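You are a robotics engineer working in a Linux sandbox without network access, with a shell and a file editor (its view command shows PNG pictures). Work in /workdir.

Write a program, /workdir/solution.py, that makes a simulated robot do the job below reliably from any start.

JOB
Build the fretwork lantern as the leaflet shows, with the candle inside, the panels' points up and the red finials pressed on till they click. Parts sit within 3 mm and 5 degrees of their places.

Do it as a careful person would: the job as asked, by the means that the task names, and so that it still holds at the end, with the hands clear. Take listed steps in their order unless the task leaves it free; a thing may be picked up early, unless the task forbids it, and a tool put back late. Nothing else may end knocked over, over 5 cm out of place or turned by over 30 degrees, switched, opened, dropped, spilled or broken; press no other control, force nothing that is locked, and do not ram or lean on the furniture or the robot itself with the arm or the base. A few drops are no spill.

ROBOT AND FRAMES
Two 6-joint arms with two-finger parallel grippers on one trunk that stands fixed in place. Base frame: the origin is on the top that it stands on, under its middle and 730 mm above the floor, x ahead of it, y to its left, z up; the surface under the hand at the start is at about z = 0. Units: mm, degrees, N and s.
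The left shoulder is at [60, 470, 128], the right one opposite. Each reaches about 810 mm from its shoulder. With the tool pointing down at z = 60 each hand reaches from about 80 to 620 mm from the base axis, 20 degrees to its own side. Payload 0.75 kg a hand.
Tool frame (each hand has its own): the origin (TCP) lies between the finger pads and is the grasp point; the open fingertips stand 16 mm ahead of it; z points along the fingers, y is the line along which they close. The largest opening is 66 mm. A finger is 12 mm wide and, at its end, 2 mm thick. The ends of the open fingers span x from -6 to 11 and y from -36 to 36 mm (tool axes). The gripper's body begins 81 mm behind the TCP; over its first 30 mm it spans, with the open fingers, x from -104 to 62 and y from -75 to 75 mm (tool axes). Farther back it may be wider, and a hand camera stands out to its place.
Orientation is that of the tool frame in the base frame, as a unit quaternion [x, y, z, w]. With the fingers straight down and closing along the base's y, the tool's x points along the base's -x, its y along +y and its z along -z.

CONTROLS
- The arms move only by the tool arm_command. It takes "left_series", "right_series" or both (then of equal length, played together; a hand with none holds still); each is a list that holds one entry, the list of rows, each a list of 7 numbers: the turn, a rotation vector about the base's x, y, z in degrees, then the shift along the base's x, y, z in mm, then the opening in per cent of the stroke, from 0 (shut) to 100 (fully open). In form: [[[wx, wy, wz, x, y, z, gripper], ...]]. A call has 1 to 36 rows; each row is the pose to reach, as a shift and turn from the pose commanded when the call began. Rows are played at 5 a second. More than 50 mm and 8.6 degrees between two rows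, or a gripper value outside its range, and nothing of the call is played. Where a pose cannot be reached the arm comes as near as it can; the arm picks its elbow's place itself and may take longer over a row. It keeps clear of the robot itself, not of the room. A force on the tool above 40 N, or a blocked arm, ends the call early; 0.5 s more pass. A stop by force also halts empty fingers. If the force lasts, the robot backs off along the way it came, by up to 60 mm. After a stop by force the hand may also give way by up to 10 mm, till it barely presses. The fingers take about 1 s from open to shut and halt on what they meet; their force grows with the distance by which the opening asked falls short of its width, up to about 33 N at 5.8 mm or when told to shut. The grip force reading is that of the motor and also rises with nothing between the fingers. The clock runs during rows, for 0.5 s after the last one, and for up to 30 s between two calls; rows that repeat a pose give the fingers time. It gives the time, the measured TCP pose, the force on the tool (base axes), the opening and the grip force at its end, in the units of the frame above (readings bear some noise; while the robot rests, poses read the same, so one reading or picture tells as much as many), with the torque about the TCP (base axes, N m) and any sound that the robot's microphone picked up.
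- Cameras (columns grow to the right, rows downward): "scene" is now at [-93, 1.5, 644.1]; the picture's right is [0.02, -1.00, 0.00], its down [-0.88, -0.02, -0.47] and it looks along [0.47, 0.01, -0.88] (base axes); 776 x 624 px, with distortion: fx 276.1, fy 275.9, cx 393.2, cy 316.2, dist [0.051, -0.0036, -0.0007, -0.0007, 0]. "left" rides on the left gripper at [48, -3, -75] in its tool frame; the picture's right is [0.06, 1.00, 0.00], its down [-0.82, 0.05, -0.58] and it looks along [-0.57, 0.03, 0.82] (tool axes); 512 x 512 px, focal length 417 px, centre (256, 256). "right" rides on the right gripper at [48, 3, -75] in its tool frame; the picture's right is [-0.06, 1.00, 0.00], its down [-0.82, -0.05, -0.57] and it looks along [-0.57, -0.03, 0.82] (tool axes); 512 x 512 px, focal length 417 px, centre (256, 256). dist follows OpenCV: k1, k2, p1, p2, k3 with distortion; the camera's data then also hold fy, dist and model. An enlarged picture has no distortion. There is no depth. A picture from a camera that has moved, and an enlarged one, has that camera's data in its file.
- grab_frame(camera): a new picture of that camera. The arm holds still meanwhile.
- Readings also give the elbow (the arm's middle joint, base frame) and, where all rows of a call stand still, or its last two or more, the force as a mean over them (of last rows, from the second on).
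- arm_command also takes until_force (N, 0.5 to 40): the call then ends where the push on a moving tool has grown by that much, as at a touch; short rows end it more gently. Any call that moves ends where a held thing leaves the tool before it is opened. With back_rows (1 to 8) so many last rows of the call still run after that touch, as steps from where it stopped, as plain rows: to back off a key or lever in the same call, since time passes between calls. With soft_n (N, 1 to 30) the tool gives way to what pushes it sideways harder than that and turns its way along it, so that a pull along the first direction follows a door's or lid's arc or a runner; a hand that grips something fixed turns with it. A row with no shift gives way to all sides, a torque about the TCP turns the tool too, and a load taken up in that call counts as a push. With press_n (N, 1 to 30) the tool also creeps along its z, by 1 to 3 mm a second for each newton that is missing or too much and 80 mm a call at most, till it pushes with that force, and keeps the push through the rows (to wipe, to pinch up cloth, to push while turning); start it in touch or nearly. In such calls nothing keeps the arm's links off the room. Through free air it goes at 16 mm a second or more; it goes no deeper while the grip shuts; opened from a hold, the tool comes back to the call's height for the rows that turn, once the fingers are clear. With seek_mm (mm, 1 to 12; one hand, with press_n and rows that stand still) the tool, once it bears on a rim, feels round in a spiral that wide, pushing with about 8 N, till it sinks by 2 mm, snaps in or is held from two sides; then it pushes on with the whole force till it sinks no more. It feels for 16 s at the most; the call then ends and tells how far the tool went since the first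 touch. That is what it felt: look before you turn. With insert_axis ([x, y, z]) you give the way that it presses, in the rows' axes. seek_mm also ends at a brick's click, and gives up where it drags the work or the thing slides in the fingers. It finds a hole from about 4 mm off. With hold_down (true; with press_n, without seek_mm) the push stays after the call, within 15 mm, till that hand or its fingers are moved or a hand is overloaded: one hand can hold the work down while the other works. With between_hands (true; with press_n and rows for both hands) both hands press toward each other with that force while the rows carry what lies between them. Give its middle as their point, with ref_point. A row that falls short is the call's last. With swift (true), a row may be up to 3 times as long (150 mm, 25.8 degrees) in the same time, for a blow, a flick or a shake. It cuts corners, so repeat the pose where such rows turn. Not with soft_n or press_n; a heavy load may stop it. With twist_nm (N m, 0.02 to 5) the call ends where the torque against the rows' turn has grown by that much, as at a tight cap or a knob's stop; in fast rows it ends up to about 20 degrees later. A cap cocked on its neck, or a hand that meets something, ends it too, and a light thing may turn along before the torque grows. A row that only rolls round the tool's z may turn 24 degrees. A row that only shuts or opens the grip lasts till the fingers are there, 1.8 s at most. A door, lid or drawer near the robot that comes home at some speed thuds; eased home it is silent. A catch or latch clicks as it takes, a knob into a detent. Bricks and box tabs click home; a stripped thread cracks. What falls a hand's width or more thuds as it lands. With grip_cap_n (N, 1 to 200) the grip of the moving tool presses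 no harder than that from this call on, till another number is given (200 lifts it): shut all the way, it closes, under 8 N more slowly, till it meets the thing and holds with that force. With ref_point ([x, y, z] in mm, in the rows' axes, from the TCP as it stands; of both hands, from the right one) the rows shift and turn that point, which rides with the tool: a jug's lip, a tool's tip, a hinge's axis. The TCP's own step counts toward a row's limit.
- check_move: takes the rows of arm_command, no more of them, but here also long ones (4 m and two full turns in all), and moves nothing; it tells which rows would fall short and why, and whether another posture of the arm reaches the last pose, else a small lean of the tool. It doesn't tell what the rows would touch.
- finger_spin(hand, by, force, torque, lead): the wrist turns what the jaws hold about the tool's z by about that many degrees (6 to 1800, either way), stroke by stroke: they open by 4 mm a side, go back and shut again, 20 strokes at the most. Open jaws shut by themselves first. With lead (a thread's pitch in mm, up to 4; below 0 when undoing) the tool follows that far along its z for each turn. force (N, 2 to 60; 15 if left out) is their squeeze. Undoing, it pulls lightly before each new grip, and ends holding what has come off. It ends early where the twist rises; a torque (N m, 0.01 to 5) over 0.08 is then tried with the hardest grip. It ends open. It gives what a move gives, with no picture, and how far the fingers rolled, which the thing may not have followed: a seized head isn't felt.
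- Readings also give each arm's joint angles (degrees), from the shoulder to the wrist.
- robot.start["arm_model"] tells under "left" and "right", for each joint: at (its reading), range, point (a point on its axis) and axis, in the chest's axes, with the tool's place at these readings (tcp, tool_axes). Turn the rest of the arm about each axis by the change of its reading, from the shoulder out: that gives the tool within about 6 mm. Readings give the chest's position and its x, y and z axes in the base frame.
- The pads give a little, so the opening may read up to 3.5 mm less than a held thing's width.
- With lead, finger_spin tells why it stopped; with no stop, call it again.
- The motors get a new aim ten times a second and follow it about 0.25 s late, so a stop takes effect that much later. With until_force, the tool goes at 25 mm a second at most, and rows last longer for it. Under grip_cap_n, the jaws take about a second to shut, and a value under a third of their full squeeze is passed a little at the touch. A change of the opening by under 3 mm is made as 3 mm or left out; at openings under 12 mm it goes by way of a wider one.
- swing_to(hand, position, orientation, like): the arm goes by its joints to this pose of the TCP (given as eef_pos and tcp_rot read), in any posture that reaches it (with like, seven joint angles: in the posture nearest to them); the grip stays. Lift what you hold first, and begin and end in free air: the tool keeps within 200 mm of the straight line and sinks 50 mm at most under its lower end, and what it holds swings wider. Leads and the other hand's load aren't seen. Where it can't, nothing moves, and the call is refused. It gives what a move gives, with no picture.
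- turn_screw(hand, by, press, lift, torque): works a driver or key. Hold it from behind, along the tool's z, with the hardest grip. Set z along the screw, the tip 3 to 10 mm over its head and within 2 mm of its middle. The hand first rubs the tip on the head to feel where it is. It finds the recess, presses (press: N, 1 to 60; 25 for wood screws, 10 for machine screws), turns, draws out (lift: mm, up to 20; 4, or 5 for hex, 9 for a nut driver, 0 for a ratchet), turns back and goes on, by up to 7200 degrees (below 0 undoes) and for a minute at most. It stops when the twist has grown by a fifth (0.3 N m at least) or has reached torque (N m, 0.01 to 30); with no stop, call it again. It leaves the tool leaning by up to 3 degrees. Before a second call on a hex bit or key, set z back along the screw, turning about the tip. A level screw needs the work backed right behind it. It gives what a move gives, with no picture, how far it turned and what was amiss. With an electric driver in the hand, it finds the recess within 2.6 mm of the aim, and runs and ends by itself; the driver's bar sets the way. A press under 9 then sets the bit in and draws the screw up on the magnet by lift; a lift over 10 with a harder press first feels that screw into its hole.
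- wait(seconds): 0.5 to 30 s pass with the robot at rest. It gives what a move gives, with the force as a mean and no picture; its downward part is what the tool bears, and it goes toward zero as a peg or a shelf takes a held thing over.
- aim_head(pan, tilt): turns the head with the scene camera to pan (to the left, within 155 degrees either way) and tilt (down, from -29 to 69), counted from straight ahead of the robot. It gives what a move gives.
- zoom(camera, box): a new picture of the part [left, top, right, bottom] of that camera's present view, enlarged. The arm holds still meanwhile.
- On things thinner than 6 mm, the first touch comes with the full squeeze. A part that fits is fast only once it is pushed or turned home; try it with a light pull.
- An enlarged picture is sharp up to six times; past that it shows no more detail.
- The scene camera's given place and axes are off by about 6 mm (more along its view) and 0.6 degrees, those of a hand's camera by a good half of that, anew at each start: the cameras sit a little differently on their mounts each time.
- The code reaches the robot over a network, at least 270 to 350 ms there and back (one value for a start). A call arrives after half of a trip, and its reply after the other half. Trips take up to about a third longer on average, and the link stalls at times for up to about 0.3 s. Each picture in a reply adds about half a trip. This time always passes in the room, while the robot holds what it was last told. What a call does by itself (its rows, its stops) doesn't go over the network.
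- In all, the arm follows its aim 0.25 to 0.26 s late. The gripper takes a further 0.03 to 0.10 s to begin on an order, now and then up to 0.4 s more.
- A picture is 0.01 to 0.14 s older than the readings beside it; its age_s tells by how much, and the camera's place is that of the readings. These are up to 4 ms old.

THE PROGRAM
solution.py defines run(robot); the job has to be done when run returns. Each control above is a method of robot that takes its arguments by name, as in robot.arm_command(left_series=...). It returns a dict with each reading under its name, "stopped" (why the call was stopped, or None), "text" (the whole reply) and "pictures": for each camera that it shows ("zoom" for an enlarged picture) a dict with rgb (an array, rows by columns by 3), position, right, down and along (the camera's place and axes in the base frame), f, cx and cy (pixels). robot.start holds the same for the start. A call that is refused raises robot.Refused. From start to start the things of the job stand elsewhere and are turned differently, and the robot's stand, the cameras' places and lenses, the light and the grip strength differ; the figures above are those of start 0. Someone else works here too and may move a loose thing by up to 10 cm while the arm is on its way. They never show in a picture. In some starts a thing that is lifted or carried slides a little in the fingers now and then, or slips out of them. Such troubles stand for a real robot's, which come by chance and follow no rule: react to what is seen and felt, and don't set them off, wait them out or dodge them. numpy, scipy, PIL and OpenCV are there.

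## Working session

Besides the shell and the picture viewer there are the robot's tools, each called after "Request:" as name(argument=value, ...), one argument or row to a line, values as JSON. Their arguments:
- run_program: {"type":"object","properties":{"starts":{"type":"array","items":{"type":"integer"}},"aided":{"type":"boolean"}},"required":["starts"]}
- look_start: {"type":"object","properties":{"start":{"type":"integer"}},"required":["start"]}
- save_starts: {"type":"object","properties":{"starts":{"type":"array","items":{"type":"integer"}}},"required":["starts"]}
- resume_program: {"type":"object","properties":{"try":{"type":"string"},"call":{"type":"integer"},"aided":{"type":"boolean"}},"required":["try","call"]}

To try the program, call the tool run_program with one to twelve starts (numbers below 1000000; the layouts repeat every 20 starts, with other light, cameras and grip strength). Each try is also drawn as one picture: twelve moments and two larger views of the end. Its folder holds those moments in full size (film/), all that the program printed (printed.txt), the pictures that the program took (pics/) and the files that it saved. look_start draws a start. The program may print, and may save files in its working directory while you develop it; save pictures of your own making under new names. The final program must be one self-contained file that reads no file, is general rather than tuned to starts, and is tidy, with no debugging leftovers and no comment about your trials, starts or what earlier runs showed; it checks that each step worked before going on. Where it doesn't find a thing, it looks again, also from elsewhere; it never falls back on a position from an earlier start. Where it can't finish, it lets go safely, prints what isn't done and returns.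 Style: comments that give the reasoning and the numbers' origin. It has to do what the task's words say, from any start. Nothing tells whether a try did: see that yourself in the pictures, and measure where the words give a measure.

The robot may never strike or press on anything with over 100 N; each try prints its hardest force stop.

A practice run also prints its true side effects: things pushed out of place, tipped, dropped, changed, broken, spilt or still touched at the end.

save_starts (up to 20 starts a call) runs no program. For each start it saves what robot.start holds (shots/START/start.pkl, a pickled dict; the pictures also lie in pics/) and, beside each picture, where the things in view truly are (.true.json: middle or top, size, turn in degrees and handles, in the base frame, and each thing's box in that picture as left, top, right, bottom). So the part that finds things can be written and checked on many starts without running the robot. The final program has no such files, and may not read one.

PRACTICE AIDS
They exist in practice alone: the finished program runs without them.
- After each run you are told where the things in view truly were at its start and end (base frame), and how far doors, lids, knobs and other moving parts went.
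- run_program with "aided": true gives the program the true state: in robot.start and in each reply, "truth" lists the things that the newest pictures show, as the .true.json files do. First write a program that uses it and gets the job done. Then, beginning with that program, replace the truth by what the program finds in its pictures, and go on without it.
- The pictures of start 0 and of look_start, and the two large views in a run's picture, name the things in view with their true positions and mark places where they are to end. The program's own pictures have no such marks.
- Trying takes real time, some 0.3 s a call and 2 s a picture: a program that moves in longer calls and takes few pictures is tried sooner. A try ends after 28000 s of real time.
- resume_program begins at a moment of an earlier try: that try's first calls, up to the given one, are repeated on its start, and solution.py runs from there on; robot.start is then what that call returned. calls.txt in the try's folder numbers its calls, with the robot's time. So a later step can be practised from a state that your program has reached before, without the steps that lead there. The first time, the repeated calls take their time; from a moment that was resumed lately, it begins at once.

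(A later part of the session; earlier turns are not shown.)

```bash
cd /workdir && cat dev/build.py && cat dev/ed.py && cat src/i_cell.py
```

```text
"""build.py [tail...]: solution.py = src/*.py (+ a development tail); with no tail, lines marked '# dev' are dropped"""
import glob,sys,re
text=''.join(open(f).read() for f in sorted(glob.glob('/workdir/src/*.py')))
if len(sys.argv)==1: text=''.join(l for l in text.splitlines(True) if not l.rstrip().endswith('# dev'))
text=re.sub(r'\n{4,}','\n\n\n',text)
for t in sys.argv[1:]:
    text+='\n\n'+open(t).read()
open('/workdir/solution.py','w').write(text)
compile(text,'solution.py','exec')
print(len(text.split('\n')),'lines')
import re
def sub(f,a,b,n=1):
    p='/workdir/'+(f if '/' in f else 'src/'+f.replace('.py','')+'.py'); s=open(p).read()
    assert s.count(a)>=1,(f,a)
    assert n is None or s.count(a)==n,(f,a,s.count(a))
    open(p,'w').write(s.replace(a,b))
def swap(f,name,text):
    """replace the def called name (with its body) by text"""
    p='/workdir/'+(f if '/' in f else 'src/'+f.replace('.py','')+'.py'); L=open(p).read().split('\n')
    i=[k for k,l in enumerate(L) if re.match(r'\s*def %s\('%name,l)]; assert len(i)==1,(name,i); i=i[0]
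    ind=len(L[i])-len(L[i].lstrip()); j=i+1
    while j<len(L) and (not L[j].strip() or len(L[j])-len(L[j].lstrip())>ind): j+=1
    while not L[j-1].strip(): j-=1
    if not text.strip():
        while j<len(L) and not L[j].strip(): j+=1
    open(p,'w').write('\n'.join(L[:i]+(text.strip('\n').split('\n') if text.strip() else [])+L[j:]))


# ----------------------------------------------------------------------------
# The work table: what stands on it, and the moves that every step is made of.
# ----------------------------------------------------------------------------
class Table:
    def __init__(self, robot):
        self.robot = robot
        self.arms = [Arm(robot, "left"), Arm(robot, "right")]
        self.calibration = Calibration(self.arms)
        self.things, self.lost, self.leaflet, self.racks = [], [], [], []
        self.foot = None
        self.lookout = None         # the arm whose camera watches the other one work, if any
        robot.aim_head(pan=0, tilt=62)          # from here on the head stays still, so that it can be calibrated
        self.head = View(robot.grab_frame(camera="scene")["pictures"]["scene"])

    # -- what is where --
    def solids(self, but=()):
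        """All that stands on the table."""
        but = [*but, *(arm.load for arm in self.arms)]
        parts = [s for thing in self.things if thing not in but for s in thing.solids()]
        return STAND + self.leaflet + self.racks + parts

    def loose(self, kind=None):
        return [thing for thing in self.things if kind in (None, thing.kind) and thing.seat is None]

    def built(self, kind=None):
        return [thing for thing in self.things if kind in (None, thing.kind) and thing.seat is not None]

    def lacking(self, kind):
        return kind.count - sum(thing.kind is kind for thing in self.things)

    @property
    def busy(self):
        """The arm that holds something, if any."""
        return next((arm for arm in self.arms if arm.load), None)

    def forget(self, thing):
        self.things.remove(thing)
        self.lost.append(thing)
        if thing is self.foot:
            self.foot = None

    def lantern(self, parts):
        """The foot and these parts as one shape."""
        shape = FOOT.shape
        for part in parts:
            shape = shape.joined(part.kind.shape, part.seat)
        return shape

    def put(self, thing, pose):
        thing.pose = pose
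        if thing is self.foot:
            for part in self.built():
                part.pose = pose @ part.seat

    def fit(self, views, thing, guesses, sigma, tries=700):
        """The best fit of a thing from any of these guesses, with everything else hiding it."""
        others = self.solids(but=[thing])
        others += [s for arm in self.arms if arm.load not in (None, thing) for s in arm.load.solids()]
        fits = [fit_pose(views, thing.kind.shape, guess, sigma, others, tries) for guess in guesses]
        return max(fits, key=lambda fit: fit.merit)

    # -- the head's view --
    def head_shot(self, point):
        """The sharpest picture that the head can give of what is round a point."""
        view = enlarged(self.robot, "scene", self.head, point, 6)
        view.pose, view.screens = self.head.pose, [s for arm in self.arms for s in arm.solids()]
        return view

    def find(self, view, kind, count, anywhere, but=None):
        """Poses and rests of up to count further parts in a picture: as the kit is laid out, or however they are."""
        known = [thing for thing in self.things if thing not in (but, *(arm.load for arm in self.arms))]
        floors = []
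        if anywhere and (kind.round or kind is POST):       # their colour shows against the foot and the roof
            floors = self.racks + [s for thing in known if thing.kind in (FOOT, ROOF) for s in thing.solids()]
        search = Search(view, self.leaflet + [s for thing in known for s in thing.solids()], floors)
        racked = [thing.pose for thing in self.loose(kind) if thing.rest.rack and thing in known]
        return search.find(kind, count, kind.rests + kind.leanings if anywhere else kind.rests[:1], racked)

    def search(self, view, anywhere):
        """Looks in a picture for the parts that are lacking."""
        for kind in (POST, PANEL, FOOT, ROOF, COWL, CUP, CANDLE, FINIAL):       # the tall ones hide the others
            for pose, rest in self.find(view, kind, self.lacking(kind), anywhere) if self.lacking(kind) else []:
                thing = Thing(kind, pose, rest, sure=not anywhere or bool(rest.rack))
                thing.tried = [way for old in self.lost if old.kind is kind and apart(old.pose, pose) < 15
                               for way in old.tried]
                self.things.append(thing)
                self.racks += [(rest.rack, upright(pose))] if rest.rack else []
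                log('   found', kind.name, (kind.rests + kind.leanings).index(rest), brief(pose))  # dev
        self.foot = next(iter(self.loose(FOOT)), None)

    def overview(self):
        self.use(self.busy)
        view = overview(self.robot)
        view.pose, view.screens = self.head.pose, [s for arm in self.arms for s in arm.solids() + arm.load_solids()]
        return view

    def survey(self):
        """Finds the leaflet and the kit as it is laid out, with its racks."""
        view = self.overview()
        self.things, self.racks = [self.foot] if self.foot else [], []
        self.leaflet = find_leaflet(view)
        self.search(view, anywhere=False)

    def locate(self):
        """Makes sure that everything is where it was, and looks for what isn't."""
        view = self.overview()
        if not self.follow_lantern(view):
            self.use(None)          # a hand and what it holds may hide it
            view = self.overview()
            if not self.follow_lantern(view):
                if self.built():
                    raise Trouble("the lantern is not to be seen")
                self.forget(self.foot)
        for thing in self.loose():
            if thing is not self.foot and thing not in [arm.load for arm in self.arms]:
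                fit = self.fit([view], thing, [thing.pose], np.multiply(thing.rest.sigma, (0.7, 0.7, 0.3, 1, 1, 0.4)))
                if fit.support < 0.55 and fit.count > 15:
                    log('   gone', thing.kind.name, brief(thing.pose), fit.support, fit.count)  # dev
                    self.forget(thing)
                elif fit.support > 0.7 and apart(fit.pose, thing.pose) > 3:
                    thing.pose = fit.pose
        self.search(view, anywhere=True)

    def follow_lantern(self, view):
        """Finds the lantern again, though it may have been moved by 10 cm and turned. Returns False if it can't."""
        if self.foot is None or self.foot in [arm.load for arm in self.arms]:
            return True
        parts, here = self.built(), self.foot.pose
        shape, others = self.lantern(parts), self.solids(but=[self.foot] + parts)
        fit = fit_pose([view], shape, here, [3, 3, 0.3, 0.1, 0.1, 2], others)
        if fit.support < 0.65:
            search = Search(view, [])
            likeness = [(kind, search.likeness(kind)) for kind in {FOOT} | {part.kind for part in parts}]
            core = {kind: np.vstack([apply(part.seat, kind.core) for part in parts if part.kind is kind] or [kind.core])
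                    for kind, _ in likeness}
            guesses = [nudged(here, [x, y, 0, 0, 0, a]) for x in range(-120, 121, 8) for y in range(-120, 121, 8)
                       for a in range(-40, 45, 10)]
            guesses.sort(key=lambda T: -sum(sample(image, view.project(apply(T, core[kind]))).sum()
                                            for kind, image in likeness))
            fit = max((fit_pose([view], shape, T, [5, 5, 0.3, 0.1, 0.1, 5], [], tries=700) for T in guesses[:12]),
                      key=lambda fit: fit.merit)
        log('   lantern', round(fit.support, 2), fit.count, difference(fit.pose, here))  # dev
        if fit.support < 0.55 or fit.count < 60:
            return False
        if apart(fit.pose, here) > 2 or abs(difference(fit.pose, here)[5]) > 1:
            self.put(self.foot, upright(shifted(fit.pose, -fit.pose[2, 3] * UP)))
        return True

    def needed(self, kind):
        """The loose parts of a kind, of which there must be one."""
        if not self.loose(kind):
            self.hunt(kind)
        if not self.loose(kind):
            raise Trouble(f"no {kind.name} is to be seen")
        return self.loose(kind)

    def hunt_all(self):
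        for kind in KIT:
            if self.lacking(kind):
                self.hunt(kind)

    def hunt(self, kind):
        """Looks for a lacking part with the hands' cameras, first where the head can't see.
        An arm that isn't calibrated sees things up to 30 mm off, and would take known ones for new."""
        points = table_grid(25.0).reshape(-1, 3) + 10 * UP
        points = points[(points[:, 0] < 520) & (np.abs(points[:, 1]) < 420)]
        solids, wanted = self.solids(), self.lacking(kind)
        worth = 1.0 + 12 * hidden(self.head.eye, points, solids + [s for arm in self.arms for s in arm.solids()], 8.0)
        for arm, _ in itertools.product(self.ready or self.arms, range(4)):
            if self.lacking(kind) < wanted:
                return
            self.use(arm)
            room, best = self.room(arm), None
            for q in arm.viewpoints(points, 330, 450)[:80]:
                view = arm.view_at(q)
                seen = view.shows(points, 25) & (view.project(points)[:, 1] < 300) & (lengths(points - view.eye) < 550)
                seen[seen] = ~hidden(view.eye, points[seen], solids, 5.0)
                if (best is None or worth @ seen > worth @ best[1]) and room.at(q, 45.0) >= 45.0:
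                    best = (q, seen)
            if best:
                self.go(arm, best[0], Arm.STROKE)
                worth[best[1]] *= 0.1
                self.search(arm.look(), anywhere=True)

    # -- moves --
    def room(self, arm, also=()):
        others = [s for other in self.arms if other is not arm for s in other.solids() + other.load_solids()]
        opening = max(arm.opening, arm.asked)
        return Room(arm, [*self.solids(), *others, *also], opening, arm.load and arm.load.kind, arm.hold)

    def go(self, arm, q, opening=None):
        if q is None:
            raise Trouble(f"the {arm.name} arm can't reach that far")
        arm.fix_aim()
        arm.asked = arm.asked if opening is None else opening
        arm.follow(self.room(arm).route(q))

    def use(self, arm):
        """Parks every other arm beside its own base, where it is out of the way and of the head's view."""
        self.lookout = None
        for other in self.arms:
            q = other.joints_for(frame([250, -430 * other.side, 260], pointing(0)))
            if other is not arm and np.abs(q - other.q).max() > 8:
                self.go(other, q)

    # -- calibration --
    def calibrate(self, arm):
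        """Looks at the foot from one posture after another, each the most telling, till none tells much."""
        cal, misses = self.calibration, 0
        for _ in range(10):
            room, solids = self.room(arm), self.solids(but=[self.foot])
            marks = apply(cal.foot, [(*c, FOOT_TOP) for c in CORNERS + square(62)])
            choice = [q for q in arm.viewpoints([apply(cal.foot, FOOT_TOP * UP)], 230, 360)[:70]
                      if hidden(arm.camera_at(q)[:3, 3], marks, solids, 3.0).sum() < 2 and room.at(q, 45.0) >= 45.0]
            q = max(choice[:35], key=lambda q: cal.worth(arm, q) - np.abs(q - arm.q).max() / 150, default=None)
            if q is None or cal.worth(arm, q) < 1.0:
                return
            self.use(arm)
            self.go(arm, q)
            misses = 0 if cal.observe(arm, arm.look(), solids) else misses + 1
            if misses > 1:
                raise Trouble("the foot isn't where it was")
            self.put(self.foot, cal.foot)

    def calibrate_all(self):
        """First the arms; then the head's camera, good to 6 mm and 0.6 degrees, is made to agree with them."""
        vague = not self.calibration.sights
        self.calibration.new_place(upright(shifted(self.foot.pose, -self.foot.pose[2, 3] * UP)), 8 if vague else 3, 1.5)
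        for arm in sorted(self.arms, key=lambda arm: apart(arm.tool, self.foot.pose)):
            self.calibrate(arm)
        self.use(None)
        view = self.head_shot(self.foot.pose[:3, 3])
        spread = spread_about(frame(view.eye), self.foot.pose, [5, 5, 7, 0.5, 0.5, 0.5]) * (1.0 if vague else 0.16)
        fit = fit_pose([view], FOOT.shape, self.foot.pose, spread, self.solids(but=[self.foot]), tries=5000)
        if fit.support < 0.65:
            raise Trouble("the foot isn't where it was")
        self.head.correct(self.foot.pose @ inv(fit.pose))
        log('calibrated', brief(self.foot.pose), difference(fit.pose, self.foot.pose), [sum(s[0] is arm for s in self.calibration.sights) for arm in self.arms], *[arm.errors for arm in self.arms])  # dev

    @property
    def ready(self):
        """The arms that have seen enough of the foot to be trusted."""
        return [arm for arm in self.arms if sum(sight[0] is arm for sight in self.calibration.sights) >= 3]

    # -- taking and leaving --
    def face(self, post, views):
        """Gives a post the quarter turn that puts its grooves where the pictures show them; its edges can hardly tell.
        A groove is darker than the wood on either side, or the table shows through it: its contrast is 0.25 or more,
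        and that of a plain face 0.18 at the most. Returns whether the post had to be turned."""
        middles = np.array([(x, 0, POST_BODY) for x in (-6.3, -7.5, -8.7)] + [(-10, 0, z) for z in (30, 50, 70, 90)])
        marks = (middles[:, None] + [(0, 0, 0), (0, -6, 0), (0, 6, 0)]).reshape(-1, 3)
        normals = np.where(middles[:, 2:] == POST_BODY, UP, (-1, 0, 0))
        poses, grooved = [post.pose @ frame(R=rot_z(a)) for a in QUARTERS], np.zeros(4)
        screens = self.solids(but=[post]) + post.solids()[:1]       # the last is its pin
        for view, (k, T) in itertools.product(views, enumerate(poses)):
            points = apply(T, marks)
            clear = view.shows(points) & ~hidden(view.eye, points, screens + view.screens, 0.8)
            facing = (unit(view.eye - points[::3]) * (normals @ T[:3, :3].T)).sum(axis=1) > 0.25
            seen = facing & clear.reshape(-1, 3).all(axis=1)
            colours = view.colours(view.project(points).reshape(-1, 3, 2))
            looks = np.dstack([np.log(colours.sum(axis=2) + 10), 3 * warmth(colours)])
            contrast = lengths(looks[:, 1:] - looks[:, :1]).min(axis=1)
            grooved[k] += np.median(contrast[seen]) - 0.22 if seen.any() else 0
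        best = np.argmax(grooved + np.roll(grooved, -1) + (0.05, 0, 0, 0))
        log('   grooves', grooved, 'TURNED' if best else '')  # dev
        post.pose = poses[best]
        return best > 0

    def see(self, thing, view):
        """Puts a thing's pose right from a hand's picture, in which it may also turn up elsewhere or upset."""
        kind, before = thing.kind, thing.pose
        guesses = [before @ frame(R=rot_z(a)) for a in (QUARTERS if kind is POST else [0])]
        fit = self.fit([view], thing, guesses, [*thing.rest.sigma[:5], min(thing.rest.sigma[5], 3)], 2500)
        log('   seen', round(fit.support, 2), difference(fit.pose, before))  # dev
        found = [(fit.pose, thing.rest)] if fit.support > 0.7 else []
        if not (found and thing.sure):
            found = self.find(view, kind, 1, anywhere=True, but=thing) + found
            if found: log('   refound', kind.name, len(found), (kind.rests + kind.leanings).index(found[0][1]), brief(found[0][0]))  # dev
        if not found:
            self.forget(thing)
            raise Trouble(f"the {kind.name} isn't where it was")
        (thing.pose, thing.rest), thing.sure = found[0], True
        if kind is POST:
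            self.face(thing, [view])
        if apart(thing.pose, before) > 15:
            thing.tried = []

    def examine(self, thing):
        """Takes a hand's camera to a thing: from afar it can't be told how a fallen part lies."""
        core, solids = apply(thing.pose, thing.kind.core), self.solids(but=[thing])
        for arm in sorted(self.ready, key=lambda arm: norm(arm.shoulder - core[0])):
            room, near = self.room(arm), 150 + 2 * thing.kind.radius
            choice = [q for q in arm.viewpoints([core.mean(axis=0)], near, near + 90)[:80]
                      if not hidden(arm.camera_at(q)[:3, 3], core, solids, 2.0).any() and room.at(q, 30.0) >= 30.0]
            if choice:
                self.use(arm)
                self.go(arm, min(choice, key=lambda q: strain(arm, arm.tool_at(q), 0)), Arm.STROKE)
                return self.see(thing, arm.look())

    def see_load(self, arm, views, sigma):
        """Finds how the hand holds its part. The first picture is the hand's own.
        A part may slide down and swing between the pads, but it can hardly move across them."""
        thing, tool = arm.load, views[0].tool
        guess, pad = tool @ arm.hold, tool @ frame(PAD)
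        fit = self.fit(views, thing, [guess], spread_about(pad, guess, [sigma] * 4 + [1.5, sigma]))
        for enough, slides, swings, spread in ((0.92, (0, 5, 10), [0], [2.5, 0.6, 2.5, 1.2, 2.5, 0.8]),
                                               (0.7, (0, 10, 20), range(-45, 46, 15), [4, 1, 4, 2, 5, 1.5])):
            if fit.support < enough:
                guesses = [shifted(pad @ frame(R=rot_y(swing)) @ inv(pad) @ guess, -slide * UP)
                           for slide in slides for swing in swings]
                other = self.fit(views, thing, guesses, spread_about(pad, guess, spread), 7500 // len(guesses))
                fit = other if other.merit > fit.merit + 0.15 * fit.count else fit
        if fit.support < 0.65 and len(views) > 1:       # the cameras disagree: go by the nearer ones
            return self.see_load(arm, views[:-1], sigma)
        if fit.support < 0.6:
            raise Trouble(f"the {thing.kind.name} isn't in the fingers as it should be")
        if norm(difference(fit.pose @ inv(guess) @ pad, pad)[:3]) > 2.5 or norm(difference(fit.pose, guess)[3:]) > 4: log('   SLID', round(fit.support, 2), difference(fit.pose @ inv(guess) @ pad, pad))  # dev
        thing.pose, arm.hold = fit.pose, inv(tool) @ fit.pose

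    def vantage(self, arm, T):
        """The nearest posture back along the fingers from T at which the hand has 12 mm to spare."""
        room = self.room(arm)
        for back, up in itertools.product(np.arange(BACK_OFF, 140, 10), (0, 15)):
            q = arm.joints_for(shifted(T, up * UP - back * T[:3, 2]))
            if q is not None and room.at(q, 12.0) >= 12.0:
                return q
        return arm.joints_for(shifted(T, -BACK_OFF * T[:3, 2]))

    def take(self, plan, lift):
        """Looks at the thing from close by, grips it and lifts it.
        Returns False, with the thing's pose put right, if that isn't what the plan counted on."""
        arm, thing, kind = plan.arm, plan.thing, plan.thing.kind
        before, turn = thing.pose, plan.turn
        self.use(arm)
        thing.tried.append((arm, plan.grasp))
        self.go(arm, self.vantage(arm, before @ turn @ plan.grasp), kind.opening)
        self.see(thing, arm.look())
        if apart(thing.pose, before) > 5 or norm(difference(thing.pose, before)[3:]) > 8:
            del thing.tried[-1:]
            return False
        T = thing.pose @ turn @ plan.grasp
        arm.slide(shifted(T, -25 * T[:3, 2]), pace=8)
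        arm.slide(T, pace=6)
        if norm(difference(arm.tool, T)[:3]) > 8:
            raise Trouble(f"the fingers can't get round the {kind.name}")
        arm.settle(T, PAD, within=1.0, tries=2)
        hold = inv(arm.tool) @ thing.pose @ turn
        hold[1, 3] = inv(plan.grasp)[1, 3]          # the fingers centre what they close on
        arm.grip(0.0)
        if not max(kind.width - 4.5, 1.2) < arm.opening < kind.width + 1.5:        # the pads give by up to 3.5 mm
            raise Trouble(f"the fingers didn't close on the {kind.name}")
        arm.load, arm.hold, thing.home = thing, hold, thing.pose @ turn
        thing.seat, thing.place, thing.done = None, None, False
        if arm.by_mast:
            arm.draw_back(BACK_OFF)
        else:
            arm.slide(shifted(arm.tool, lift * UP), pace=4, free=False)
        self.see_load(arm, [arm.look()], 1.5)
        log('   hold', difference(arm.hold, inv(plan.grasp)), arm.opening)  # dev
        return True

    def leave(self, arm):
        """Opens the fingers and draws them back. The thing is taken to stay where the hand had it."""
        thing = arm.load
        thing.pose, arm.load, arm.hold = arm.carried, None, None
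        arm.grip(thing.kind.opening)
        arm.draw_back(BACK_OFF)

    def set_down(self, arm, goal):
        """Puts the held thing on the table, and looks how it stays there."""
        thing = arm.load
        self.go(arm, arm.joints_for(shifted(goal, 12 * UP) @ inv(arm.hold)))
        for push in (2.0, 5.0, 8.0):
            self.see_load(arm, [arm.look()], 0.5)
            arm.slide(shifted(goal, -push * UP) @ inv(arm.hold), pace=3, free=False)
            if arm.carried[2, 3] - goal[2, 3] < 1.5 + push / 4:
                break
        else:
            raise Trouble(f"something lies where the {thing.kind.name} was to go")
        self.leave(arm)
        thing.rest, thing.tried = thing.kind.standing or thing.rest, []
        thing.sure = tilt_of(goal) < 1 and thing.rest is thing.kind.standing
        thing.pose = upright(thing.pose) if thing.sure else thing.pose
        self.see(thing, arm.look())
```

```bash
cd /workdir && cp -r src dev/src_ctx12 && cat src/j_job.py
```

```text
# ----------------------------------------------------------------------------
# The job.
# ----------------------------------------------------------------------------
class Job(Table):
    GUIDES = {CANDLE: CUP, PANEL: POST, ROOF: POST, FINIAL: ROOF, COWL: ROOF}       # what each kind goes into
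    RELAY = 4.0         # the price of setting a part down and taking it anew
    ELBOW_ROOM = 135.0  # loose parts nearer to the lantern's axis can't be taken once it stands
    RAKE = 150.0        # the length of a stroke that draws a part into reach
    SPARE = np.array([3.5, 2, 14, 4, 4, 6])     # degrees at each joint's end that leave some 10 mm of reach

    def __init__(self, robot):
        super().__init__(robot)
        self.site, self.placed = None, False

    # -- where to build --
    @staticmethod
    def rise(kind):
        """How far above its seat a part is clear of the lantern."""
        return kind.entry + (PIN if kind is PANEL else 0) + 10

    def lift(self, thing):
        if self.built() and apart(thing.pose, self.foot.pose) < FOOT.radius and thing.pose[2, 3] > 12:
            return self.rise(thing.kind)
        return 28 if thing.rest.rack else 12

    @staticmethod
    def gaps(points, solids):
        """The room round each of these points."""
        flat = points.reshape(-1, 3)
        return np.min([solid.distance(apply(inv(T), flat)) for solid, T in solids], axis=0).reshape(points.shape[:-1])

    def best_site(self, sites, price, margin):
        """Adds to each site's price that of bringing every part to its seat there. Returns the least, and its site."""
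        for kind in (PANEL, POST, ROOF, FINIAL, COWL, CUP):
            sources = [handling(self.arms, kind, [thing.pose], self.lift(thing))[0] for thing in self.loose(kind)]
            for seat in kind.seats if sources else []:
                there = handling(self.arms, kind, sites @ seat, self.rise(kind), margin)
                relayed = there.min(axis=1) + (self.RELAY / 2 if kind.standing else np.inf)
                direct = [(there + here - here.min()).min(axis=1) if np.isfinite(here.min()) else relayed
                          for here in sources]
                price = price + np.minimum(direct, relayed).mean(axis=0) * (1.0 if kind.standing is None else 0.5)
            sites, price = (k[np.argsort(price)[:300]] for k in (sites, price))
        return price[0], sites[0]

    def choose_site(self):
        """The place for the foot at which the arms can best bring every part to its seat.
        A new place should have reach to spare, since the foot lands a few millimetres off."""
        sites = np.array([self.foot.pose] + [frame([x, y, 0], rot_z(a)) for x in range(130, 350, 10)
                                             for y in range(-150, 200, 10) for a in range(0, 90, 10)])
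        small = [thing for thing in self.loose() if thing.kind.round]
        rim = np.array([(x, y, 10, 1) for x, y in itertools.product(range(-64, 65, 16), repeat=2)
                        if max(abs(x), abs(y)) == 64 or x == y == 0])
        room = self.gaps((rim @ sites.transpose(0, 2, 1))[..., :3], self.solids(but=small + [self.foot])).min(axis=1)
        room[0] = 30.0
        sites, price = sites[room > 6], np.maximum(25 - room[room > 6], 0) / 10
        for thing in small:
            price += self.RELAY / 2 * np.array([self.in_the_way(thing, site) for site in sites])
        # The head should see every panel's face, not its edge.
        sight = np.degrees(np.arctan2(*(sites[:, :2, 3] - self.head.eye[:2]).T[::-1]))
        price += np.maximum(25 - np.abs(wrap([yaw_of(site) for site in sites] - sight, 90)), 0) / 10
        options = [self.best_site(sites[:1], price[:1], 3.0), self.best_site(sites, price + self.RELAY / 2, self.SPARE),
                   self.best_site(sites, price + 3 * self.RELAY, 2.0)]
        self.site = min(options, key=lambda option: option[0])[1]
        log('site', brief(self.site), [round(float(o[0]), 1) for o in options], 'foot', brief(self.foot.pose))  # dev

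    def in_the_way(self, thing, site):
        if thing.kind in (CUP, CANDLE):         # these are taken while the foot is still bare
            return np.abs(apply(inv(site), thing.pose[:3, 3])[:2]).max() < 64 + thing.kind.radius + 14
        return apart(thing.pose, site) < self.ELBOW_ROOM + thing.kind.radius

    # -- bringing parts --
    def plan(self, thing, goals, rise, holds=None, tight=False):
        return make_plan(self.ready, self.solids(but=[thing]), thing, self.lift(thing), goals, rise, holds, tight)

    def free_spots(self, thing):
        """Poses in which a thing can stand out of the lantern's way, each with a price for being cramped or far."""
        kind, site = thing.kind, self.foot.pose if self.built() else self.site
        spots = np.array([frame([x, y, 0], rot_z(a)) for x in range(110, 440, 20) for y in range(-340, 341, 20)
                          for a in ([0] if kind.round else [0, 30, 60])])
        room = self.gaps(spots[:, :3, 3] + 10 * UP, self.solids(but=[thing])) - kind.radius
        far = lengths(spots[:, :3, 3] - site[:3, 3]) > self.ELBOW_ROOM + kind.radius + 10
        free = (room > 15) & (far | (thing is self.foot))
        spots = spots[free]
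        return spots, np.maximum(50 - room[free], 0) / 15 + lengths(spots[:, :3, 3] - thing.pose[:3, 3]) / 400

    def onward(self, kind, poses, goals, rise):
        """The price of bringing a part from each of these poses to one of goals."""
        return (handling(self.arms, kind, poses, 12) + handling(self.arms, kind, goals, rise).min(axis=0)).min(axis=1)

    def plan_relay(self, thing, goals, rise):
        """A plan that stands a thing on a free spot from which it can be brought to one of goals,
        at the cost of both moves."""
        kind = thing.kind
        if kind.standing is None:
            return None
        spots, price = self.free_spots(thing)
        there = handling(self.ready, kind, spots, 12)
        price += (there + handling(self.ready, kind, [thing.pose], self.lift(thing))).min(axis=1)
        price += self.onward(kind, spots, goals, rise)
        best = None
        for k in np.argsort(price)[:5]:
            first = np.isfinite(price[k]) and self.plan(thing, [spots[k]], 12)
            stood = Thing(kind, spots[k], kind.standing)
            second = first and make_plan(self.arms, self.solids(but=[thing]), stood, 12, goals, rise)
            if second:
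                first.cost += second.cost + self.RELAY
                best = first if best is None or first.cost < best.cost else best
        return best

    def plan_righting(self, thing, goals, rise):
        """For a thing that has tumbled: a plan to let go of it so nearly upright that it stands,
        or else lying so that it can be brought to one of goals. One grasp turns it by 100 degrees at the most."""
        kind = thing.kind
        spots, price = self.free_spots(thing)
        price += handling(self.ready, kind, spots, 12).min(axis=1)
        price += np.maximum(90 - self.gaps(spots[:, :3, 3] + 10 * UP, self.solids(but=[thing])), 0) / 20
        spots, holds = spots[np.argsort(price)[:60:10]], kind.holds + steep_holds(kind)
        for tilt in [*filter(kind.rights_itself, (0, 15, 30, 45)), 90]:
            poses = np.array([spot @ frame(R=rot_z(yaw)) @ kind.tipped(tilt) @ frame(R=rot_z(roll)) for spot in spots
                              for yaw in range(0, 360, 30) for roll in (QUARTERS if kind is POST else [0])])
            if tilt == 90:
                onward = self.onward(kind, poses, goals, rise)
                poses = poses[onward < onward.min() + 1]
            plan = len(poses) and self.plan(thing, poses, 12, holds)
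            if plan:
                return plan
        return None

    def fetch(self, things, goals, rise, holds=None):
        """Takes one of the things in a grasp that serves for one of goals, by way of a free spot if need be."""
        for thing in things:
            if not thing.sure:
                self.examine(thing)
        for _ in range(7):
            direct = list(filter(None, (self.plan(thing, goals, rise, holds) for thing in things)))
            plans = direct.copy()
            if all(plan.cost > 2 * self.RELAY for plan in direct):
                plans += filter(None, (self.plan_relay(thing, goals, rise) for thing in things))
            if not plans:
                plans += filter(None, (self.plan_righting(thing, goals, rise) for thing in things if thing.tumbled))
            if not plans:
                plans = direct = list(filter(None, (self.plan(t, goals, rise, holds, tight=True) for t in things)))
            if not plans:
                raise Trouble(f"neither arm can bring the {things[0].kind.name} to its place")
            plan = min(plans, key=lambda p: p.cost)
            log(plan.thing.kind.name, 'direct' if plan in direct else 'RELAY', plan.arm.name, round(plan.cost, 1), 'lean', round(180 - tilt_of(plan.grasp)), brief(plan.thing.pose @ plan.turn), brief(plan.goal))  # dev
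            if self.take(plan, self.lift(plan.thing)):
                if plan in direct:
                    return plan.arm
                self.set_down(plan.arm, plan.goal)
        raise Trouble(f"the {things[0].kind.name} can't be got hold of")

    def station(self, arm, goals, rise):
        """Of the held part's poses at goals, the best one for the way that it is held now."""
        kind = arm.load.kind
        goal = best_station(Room(arm, self.solids(), kind.opening), kind, goals, inv(arm.hold), rise, tight=True)[1]
        if goal is None:
            raise Trouble(f"the {kind.name} can't be put in its place as it is held")
        return goal

    def is_shut_in(self, thing):
        """Whether the lantern, once it stands, will keep the hands from a part that they must lean over it to take."""
        solids = self.solids(but=[self.foot] + [other for other in self.loose() if other.kind.round])
        tower = [(box((-72, 72), (-72, 72), (0, EAVES + 45)), self.site)]
        plans = [make_plan(self.arms, solids + more, thing, 12, [thing.pose], 12) for more in ([], tower)]
        return plans[0] and (plans[1] is None or plans[1].cost > plans[0].cost + 2 * self.RELAY)

    def clear_site(self):
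        for _ in range(12):
            things = (t for t in self.loose() if t.kind.round and (
                self.in_the_way(t, self.site) or t.kind in (FINIAL, COWL) and self.is_shut_in(t)))
            plan = next(filter(None, (self.plan_relay(t, shifted(self.site @ t.kind.seats, t.kind.proud * UP),
                                                      self.rise(t.kind)) for t in things)), None)
            if plan is None:
                return
            log(plan.thing.kind.name, 'ASIDE', plan.arm.name, round(plan.cost, 1), 'lean', round(180 - tilt_of(plan.grasp)), brief(plan.thing.pose @ plan.turn), brief(plan.goal))  # dev
            if self.take(plan, self.lift(plan.thing)):
                self.set_down(plan.arm, plan.goal)

    def on_site(self, within):
        """Whether the foot is within so many millimetres, and as many degrees, of its site."""
        turn = wrap(yaw_of(self.foot.pose) - yaw_of(self.site), 90)
        return apart(self.foot.pose, self.site) < within and abs(turn) < within and tilt_of(self.foot.pose) < 4

    def place_foot(self):
        """Clears the site and brings the foot there; and again if it stands badly once the arms are calibrated
        on it, or if someone moves it while it is bare."""
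        self.needed(FOOT)
        if self.built() or self.placed and self.on_site(8):
            return
        if self.busy and self.busy.load is not self.foot:
            self.put_back(self.busy)
        for _ in range(3):
            if not self.busy:
                self.clear_site()
            if self.busy or not self.on_site(3):
                arm = self.busy or self.fetch([self.foot], [self.site], 12)
                self.set_down(arm, self.station(arm, [self.site], 12))
            self.calibrate_all()
            self.hunt_all()
            self.choose_site()
            if self.on_site(3):
                break
        self.site = self.foot.pose
        self.clear_site()
        self.placed = True

    # -- putting parts in --
    def guides(self, kind, place):
        return [g for g in self.built(self.GUIDES.get(kind, FOOT)) if apart(g.place, place) < 70]

    def post_lookout(self, arm, kind, place):
        """Brings the other hand's camera to where it sees the held part from the side. The hand's own camera
        looks along the pads, and can hardly tell how a part has swung between them."""
        other = next((other for other in self.ready if other is not arm), None)
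        if other is None or self.lookout:
            return
        mouth = shifted(self.foot.pose @ place, (kind.entry + 2) * UP)
        marks, across = apply(mouth, np.vstack([kind.tips, kind.core])), arm.tool[:3, 1]
        weights = np.r_[np.full(len(kind.tips), 1 / len(kind.tips)), np.full(len(kind.core), 1 / len(kind.core))]
        screens = self.solids() + arm.solids(arm.readings(shifted(arm.tool, (mouth - arm.carried)[:3, 3])))
        room = self.room(other, also=arm.solids(arm.readings(shifted(arm.tool, -self.rise(kind) * UP))))

        def price(q):
            eye = other.camera_at(q)[:3, 3]
            return (strain(other, other.tool_at(q), 0) / 4 - 2 * abs(unit(mouth[:3, 3] - eye) @ across)
                    + weights @ hidden(eye, marks, screens, 0.0))

        choice = other.viewpoints([mouth[:3, 3] - 0.5 * kind.entry * UP], 280, 440)[:200]
        choice = [q for q in sorted(choice, key=price)[:40] if np.isfinite(price(q)) and room.at(q, 50.0) >= 50.0]
        if choice:
            q = min(choice, key=lambda q: price(q) + weights @ hidden(self.head.eye, marks, other.solids(q), 5.0) / 2)
            log('   lookout', round(price(q), 2), (other.camera_at(q) - mouth)[:3, 3], len(choice))  # dev
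            self.go(other, q)
            self.lookout = other

    def watch(self, arm, kind, place):
        """Pictures from the hand, the lookout and the head, which tell how the lantern stands.
        What is left of each camera's error is taken out by fitting the lantern in its picture."""
        parts = [part for part in self.built() if KIT.index(part.kind) < KIT.index(kind) and not part.kind.round]
        lantern, others = self.lantern(parts), self.solids(but=[self.foot] + parts)
        point = apply(self.foot.pose @ place, 0.5 * kind.entry * UP)
        views = [arm.look(), self.head_shot(point)]
        if self.lookout:
            views.insert(1, self.lookout.look(point))
            views[1].screens += arm.solids()
        if arm.load:
            arm.load.pose = arm.carried
            others += arm.load.solids()
        fit = fit_pose(views[-1:], lantern, self.foot.pose, [1.5, 1.5, 0.03, 0.02, 0.02, 1.0], others, tries=500)
        if fit.support > 0.6 and fit.count > 40:
            self.put(self.foot, upright(shifted(fit.pose, -fit.pose[2, 3] * UP)))
< truncated lines 255-330 >
...age), push, difference(arm.carried, goal), arm.reply[arm.name + '_wrist_force'])  # dev
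                if arm.carried[2, 3] - goal[2, 3] < near:
                    break
                self.see_load(arm, self.watch(arm, kind, place), 0.5)       # it may only have slid in the fingers
                log('   looked', difference(thing.pose, self.foot.pose @ place)[:3], round(tilt_of(thing.pose), 1))  # dev
                if apart(thing.pose, self.foot.pose @ place) > 4 or tilt_of(thing.pose) > 5:
                    raise Trouble(f"the {kind.name} has caught on something")
                if thing.pose[2, 3] - place[2, 3] < near:
                    break
            else:
                if stage or thing.pose[2, 3] - place[2, 3] > 0.3 * kind.entry:      # else it will drop home by itself
                    raise Trouble(f"the {kind.name} sticks on its way in")

    def bring(self, kind, place):
        """Fetches a part, lowers it into its place and lets go of it."""
        goals, rise = [shifted(self.foot.pose @ place, kind.proud * UP)], self.rise(kind) - kind.proud
        misfits = [thing for thing in self.loose(kind) if apart(thing.pose, goals[0]) < 15]
        arm = self.busy or self.fetch(misfits or self.needed(kind), goals, rise)
        thing, goal = arm.load, self.station(arm, goals, rise)
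        turn = inv(goals[0]) @ goal
        self.go(arm, arm.joints_for(shifted(goal, rise * UP) @ inv(arm.hold)))
        arm.snapped = False
        offset = self.enter(arm, place, turn)
        self.lower(arm, place, shifted(self.foot.pose @ place @ turn, offset))
        thing.place = thing.seat = place
        thing.done = kind is FINIAL and arm.snapped
        self.leave(arm)
        return thing

    def sits(self, thing):
        """Looks whether a part sits in its place: in the hand's and the head's picture together,
        or else in either alone, since the two may disagree by a millimetre."""
        kind, place = thing.kind, thing.place
        views = self.watch(min(self.arms, key=lambda arm: apart(arm.tool, self.foot.pose)), kind, place)
        middle, sigma = kind.core.mean(axis=0), [1.0, 1.0, 1.0, 0.7, 0.7, 0.1 if kind.round else 1.0]
        for some, enough in ((views, 0.8), (views[1:], 0.7), (views[:1], 0.7)):
            fit = self.fit(some, thing, [shifted(self.foot.pose @ place, kind.proud * UP)], sigma)
            seat = inv(self.foot.pose) @ fit.pose
            log('   left at', round(fit.support, 2), fit.count, difference(seat, place), len(some))  # dev
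            if (fit.support > enough and fit.count > 25 and tilt_of(seat) < 4
                    and norm(apply(seat, middle) - apply(place, middle)) < 3.0 + kind.proud):
                thing.pose, thing.seat = fit.pose, seat
                return not (kind is POST and self.face(thing, views))
        return False

    def press_on(self, finial):
        """Presses a finial on with the end of the shut fingers, since it would slide in their grip.
        It clicks at 10 to 20 N."""
        ways = []
        for arm, lean in itertools.product(self.ready, (0, 10, -10, 20, -20, 30, -30)):
            R, point = pointing(0, lean), TIP + (5.5 * np.sign(lean), 0, 0)         # the end's lowest point
            touch = frame(FINIAL_HEIGHT * UP - R @ point, R)
            room = Room(arm, self.solids(but=[finial]), 0.0)
            price, pose = best_station(room, FINIAL, [upright(finial.pose)], touch, 15)
            if pose is not None:
                ways.append((price + (lean / 10) ** 2 + apart(arm.tool, pose) / 200, arm, point, pose @ touch))
        if not ways:
            raise Trouble("neither arm can press on the finial")
        _, arm, point, T = min(ways, key=lambda way: way[0])
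        self.use(arm)
        self.go(arm, arm.joints_for(shifted(T, 15 * UP)), opening=0.0)
        arm.snapped = False
        arm.slide(shifted(T, 5 * UP), pace=4)
        arm.settle(shifted(T, 5 * UP), point, within=1.0, tries=3)
        arm.slide(T, pace=2, free=False)
        for force in range(9, 37, 3):
            arm.bear(arm.readings(T), point, force)
            log('   press', arm.name, force, apply(arm.tool, point) - apply(T, point), difference(arm.tool, T)[3:], arm.reply[arm.name + '_wrist_force'])  # dev
            if arm.snapped or arm.pressure > 27:      # the robot stops at 40 N
                break
        finial.done = arm.snapped
        arm.bear(arm.readings(T), point, 0)
        arm.draw_back(20)
        if not finial.done:
            raise Trouble("the finial didn't click")

    def install(self, kind, place):
        """Fills a place; tried again, it goes on from where it got to."""
        self.place_foot()
        thing = next((part for part in self.built(kind) if np.allclose(part.place, place)), None)
        thing = thing or self.bring(kind, place)
        if not thing.done and not self.sits(thing):
            self.use(None)          # the hand may have been in the head's way
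            if not self.sits(thing):
                view = self.head_shot(thing.pose[:3, 3])
                thing.pose = self.fit([view], thing, [thing.pose], [2, 2, 5, 3, 3, 2], 2500).pose
                thing.seat = thing.place = None
                raise Trouble(f"the {kind.name} doesn't sit in its place")
        if kind is FINIAL and not thing.done:
            self.press_on(thing)
        thing.done = True

    # -- parts out of reach --
    def strays(self):
        """The small parts that neither hand could take, even with nothing else on the table."""
        stood = {thing: Thing(thing.kind, frame([*thing.pose[:2, 3], 0]), thing.kind.standing)
                 for thing in self.loose() if thing.kind.round}
        return [thing for thing, same in stood.items() if not make_plan(self.arms, STAND, same, 12, [same.pose], 12)]

    def rakes(self, thing):
        """Poses of a post behind a thing, from which a stroke draws it into reach along a free way.
        The post leans over the thing, which keeps that from tipping."""
        kind = thing.kind
        starts = np.array([frame([*thing.pose[:2, 3], 0], rot_z(a)) for a in ALL_ROUND])
        ways = starts[:, None] @ np.array([frame([x, 0, 0]) for x in np.linspace(-50, self.RAKE - 10, 12)])
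        free = self.gaps(ways[..., :3, 3] + 10 * UP, self.solids(but=[thing])).min(axis=1) > kind.radius + 10
        price = np.where(free, handling(self.ready, kind, ways[:, -1], 12).min(axis=1), np.inf)
        return [start @ frame([-kind.radius - 20, 0, 4]) @ POST.tipped(tilt) @ frame(R=rot_z(roll))
                for start in starts[price < price.min() + 1.5] for tilt in (35, 45) for roll in QUARTERS]

    def rake(self, thing):
        """Draws a thing nearer with a post, which is held high up to reach the farther."""
        goals = self.rakes(thing)
        if not goals:
            raise Deadlock(f"the {thing.kind.name} can't be drawn into reach")
        arm = self.busy or self.fetch(self.loose(POST) or self.built(POST), goals, 30, reaching((0, 0, 88.0), QUARTERS))
        goal = self.station(arm, goals, 30)
        way = unit(goal[:3, 2] * (1, 1, 0))
        self.go(arm, arm.joints_for(shifted(goal, 30 * UP) @ inv(arm.hold)))
        self.see_load(arm, [arm.look()], 0.5)
        if self.room(arm).along(shifted(goal, 30 * UP) @ inv(arm.hold), self.RAKE * way, 0.0) < 0:
            raise Trouble(f"there is no room to draw the {thing.kind.name} nearer")
        for move in (0 * way, self.RAKE * way, (self.RAKE - 10) * way + 30 * UP):
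            arm.slide(shifted(goal, move) @ inv(arm.hold), pace=4, free=False)
            v = self.head_shot(apply(arm.carried, (0, 0, 0))); f = self.fit([v], arm.load, [arm.carried], [4, 4, 2, 1, 1, 1]); log('   raking', brief(arm.carried), round(tilt_of(arm.carried), 1), round(f.support, 2), difference(f.pose, arm.carried), arm.q)  # dev

    def rake_in(self):
        """Borrows a post from the lantern, draws a part that is out of reach nearer with it, and puts it back."""
        for thing in self.strays()[:1]:
            self.rake(thing)
        for place in self.unfilled(POST):
            self.install(POST, place)
        self.locate()
        for thing in self.strays():
            raise Trouble(f"the {thing.kind.name} is still out of reach")

    # -- when things go wrong --
    def put_back(self, arm):
        """Stands the held thing on a free spot, or lowers it into the rack that it came from, and lets go."""
        thing, kind = arm.load, arm.load.kind
        if not thing.rest.rack:
            spots, price = self.free_spots(thing)
            goals = spots[np.argsort(price)[:40]] @ kind.tipped(0)
            goal = best_station(Room(arm, self.solids(), kind.opening), kind, goals, inv(arm.hold), 12, tight=True)[1]
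            return self.set_down(arm, thing.home if goal is None else goal)
        home = self.station(arm, [thing.home], 28)
        self.go(arm, arm.joints_for(shifted(home, 30 * UP) @ inv(arm.hold)))
        for aside in ((0, 0), (0, 0), (1.5, 0), (-1.5, 0), (0, 1), (0, -1), (3, 0), (-3, 0)):
            self.see_load(arm, [arm.look()], 0.5)
            above = shifted(home @ frame([*aside, 0]), 24 * UP) @ inv(arm.hold)
            arm.settle(above, apply(arm.hold, kind.tips.mean(axis=0)), within=0.7, tries=3)
            arm.slide(shifted(above, -27 * UP), pace=3, free=False)
            if arm.carried[2, 3] - home[2, 3] < 6:
                return self.leave(arm)
            arm.slide(above, pace=4, free=False)
        raise Trouble(f"the {kind.name} won't go back into its rack")

    def draw_out(self, arm):
        """Lifts the held part clear of the lantern, which it may be pushing aside or tipping.
        If the lantern comes up with it, the part is lowered again and left where it is."""
        kind, start = arm.load.kind, arm.tool
        height = max(kind.seats[0][2, 3] + self.rise(kind) - arm.carried[2, 3], 0)
        if arm.joints_for(shifted(start, height * UP), margin=-1.0) is None:
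            return
        if height > self.rise(kind) - kind.entry + 15:
            arm.slide(shifted(start, 15 * UP), pace=2, free=False)
            fit = fit_pose([self.head_shot(self.foot.pose[:3, 3] + EAVES / 2 * UP)], self.lantern(self.built()),
                           self.foot.pose, [6, 6, 4, 3, 3, 3], arm.load_solids(), 6000)
            log('   drawn out', round(fit.support, 2), difference(fit.pose, self.foot.pose))  # dev
            if fit.support > 0.65 and (tilt_of(fit.pose) > 3 or fit.pose[2, 3] > 7):
                arm.slide(start, pace=2, free=False)
                self.leave(arm)
                raise Deadlock(f"the {kind.name} is jammed in the lantern")
        arm.slide(shifted(start, height * UP), pace=3, free=False)

    def recover(self):
        """Takes stock: what the fingers still hold, and where everything else is."""
        for arm in self.arms:
            arm.relax()
            if arm.load and arm.opening < min(0.4 * arm.load.kind.width, 3.0):
                self.forget(arm.load)
                arm.load = arm.hold = None
            if not arm.load and arm.asked == 0:
                arm.grip(min(arm.opening + 14, Arm.STROKE))
                arm.draw_back(BACK_OFF)
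            if arm.by_mast:
                arm.draw_back(BACK_OFF)
            if arm.load and self.built() and apart(arm.carried, self.foot.pose) < FOOT.radius:
                self.draw_out(arm)
        self.locate()

    def insist(self, step, *arguments):
        """Tries a step till it works, eight times at the most. Returns whether it did.
        A part that has failed twice in one grasp is put back, to be taken anew."""
        for attempt in range(8):
            try:
                if attempt:
                    self.recover()
                if self.busy and attempt % 2 == 0:
                    self.put_back(self.busy)
                step(*arguments)
                checkpoint(self, step.__name__ + str(len(self.built())))  # dev
                return True
            except (Trouble, self.robot.Refused, ValueError) as trouble:    # the last from a fit with nothing to go on
                print(f"Trouble: {trouble}.")
                log('TROUBLE', trouble if isinstance(trouble, Trouble) else __import__('traceback').format_exc())  # dev
                if isinstance(trouble, Deadlock):
                    break
        return False

    # -- the whole of it --
    def find_foot(self):
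        self.survey()
        self.needed(FOOT)
        self.calibrate_all()

    def find_kit(self):
        self.survey()
        self.hunt_all()
        self.choose_site()

    def unfilled(self, kind):
        filled = [part.place for part in self.built(kind) if part.done]
        return [place for place in kind.seats if not any(np.allclose(place, other) for other in filled)]

    def fill(self, *kinds):
        return all(self.insist(self.install, kind, place) for kind in kinds for place in self.unfilled(kind))

    def build(self):
        for step in (self.find_foot, self.find_kit, self.place_foot):
            if step.__name__ in self.__dict__.setdefault('steps', []): continue  # dev
            self.steps.append(step.__name__)  # dev
            if not self.insist(step):
                return
        if self.fill(CUP, CANDLE, POST):
            if self.strays():       # once the panels are in, no post can be borrowed
                self.insist(self.rake_in)
            self.fill(POST, PANEL, ROOF, FINIAL, COWL)

    def lay_down(self, arm):
        """Lowers the held thing as it hangs, at a free spot if there is a way to one, and lets go once it bears."""
        spots, price = self.free_spots(arm.load)
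        hanging = frame(R=arm.carried[:3, :3])
        hanging[2, 3] = -apply(hanging, arm.load.kind.cloud)[:, 2].min()
        with contextlib.suppress(Trouble):
            goal = self.station(arm, spots[np.argsort(price)[:60]] @ hanging, 12)
            self.go(arm, arm.joints_for(shifted(goal, 12 * UP) @ inv(arm.hold)))
        start = arm.tool
        for down in np.arange(arm.carried[2, 3] - hanging[2, 3] + 2, 0, -8)[::-1]:
            arm.slide(shifted(start, -down * UP), pace=3, free=False)
            if start[2, 3] - arm.tool[2, 3] < down - 6:
                break
        self.leave(arm)

    def finish(self):
        """Empties the hands, in the gentlest way that works, and takes them clear."""
        for step in (lambda arm: self.recover(), self.put_back, self.lay_down, self.use):
            try:
                if self.busy or step == self.use:
                    step(self.busy)
            except Trouble as trouble:
                print(f"Trouble: {trouble}.")
        left = [f"{kind.name} ({len(self.unfilled(kind))})" for kind in KIT[1:] if self.unfilled(kind)]
        print("Not yet built in: " + ", ".join(left) if left else "The lantern is built.")


def run(robot):
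    job = Job(robot)
    try:
        job.build()
    finally:
        job.finish()
```

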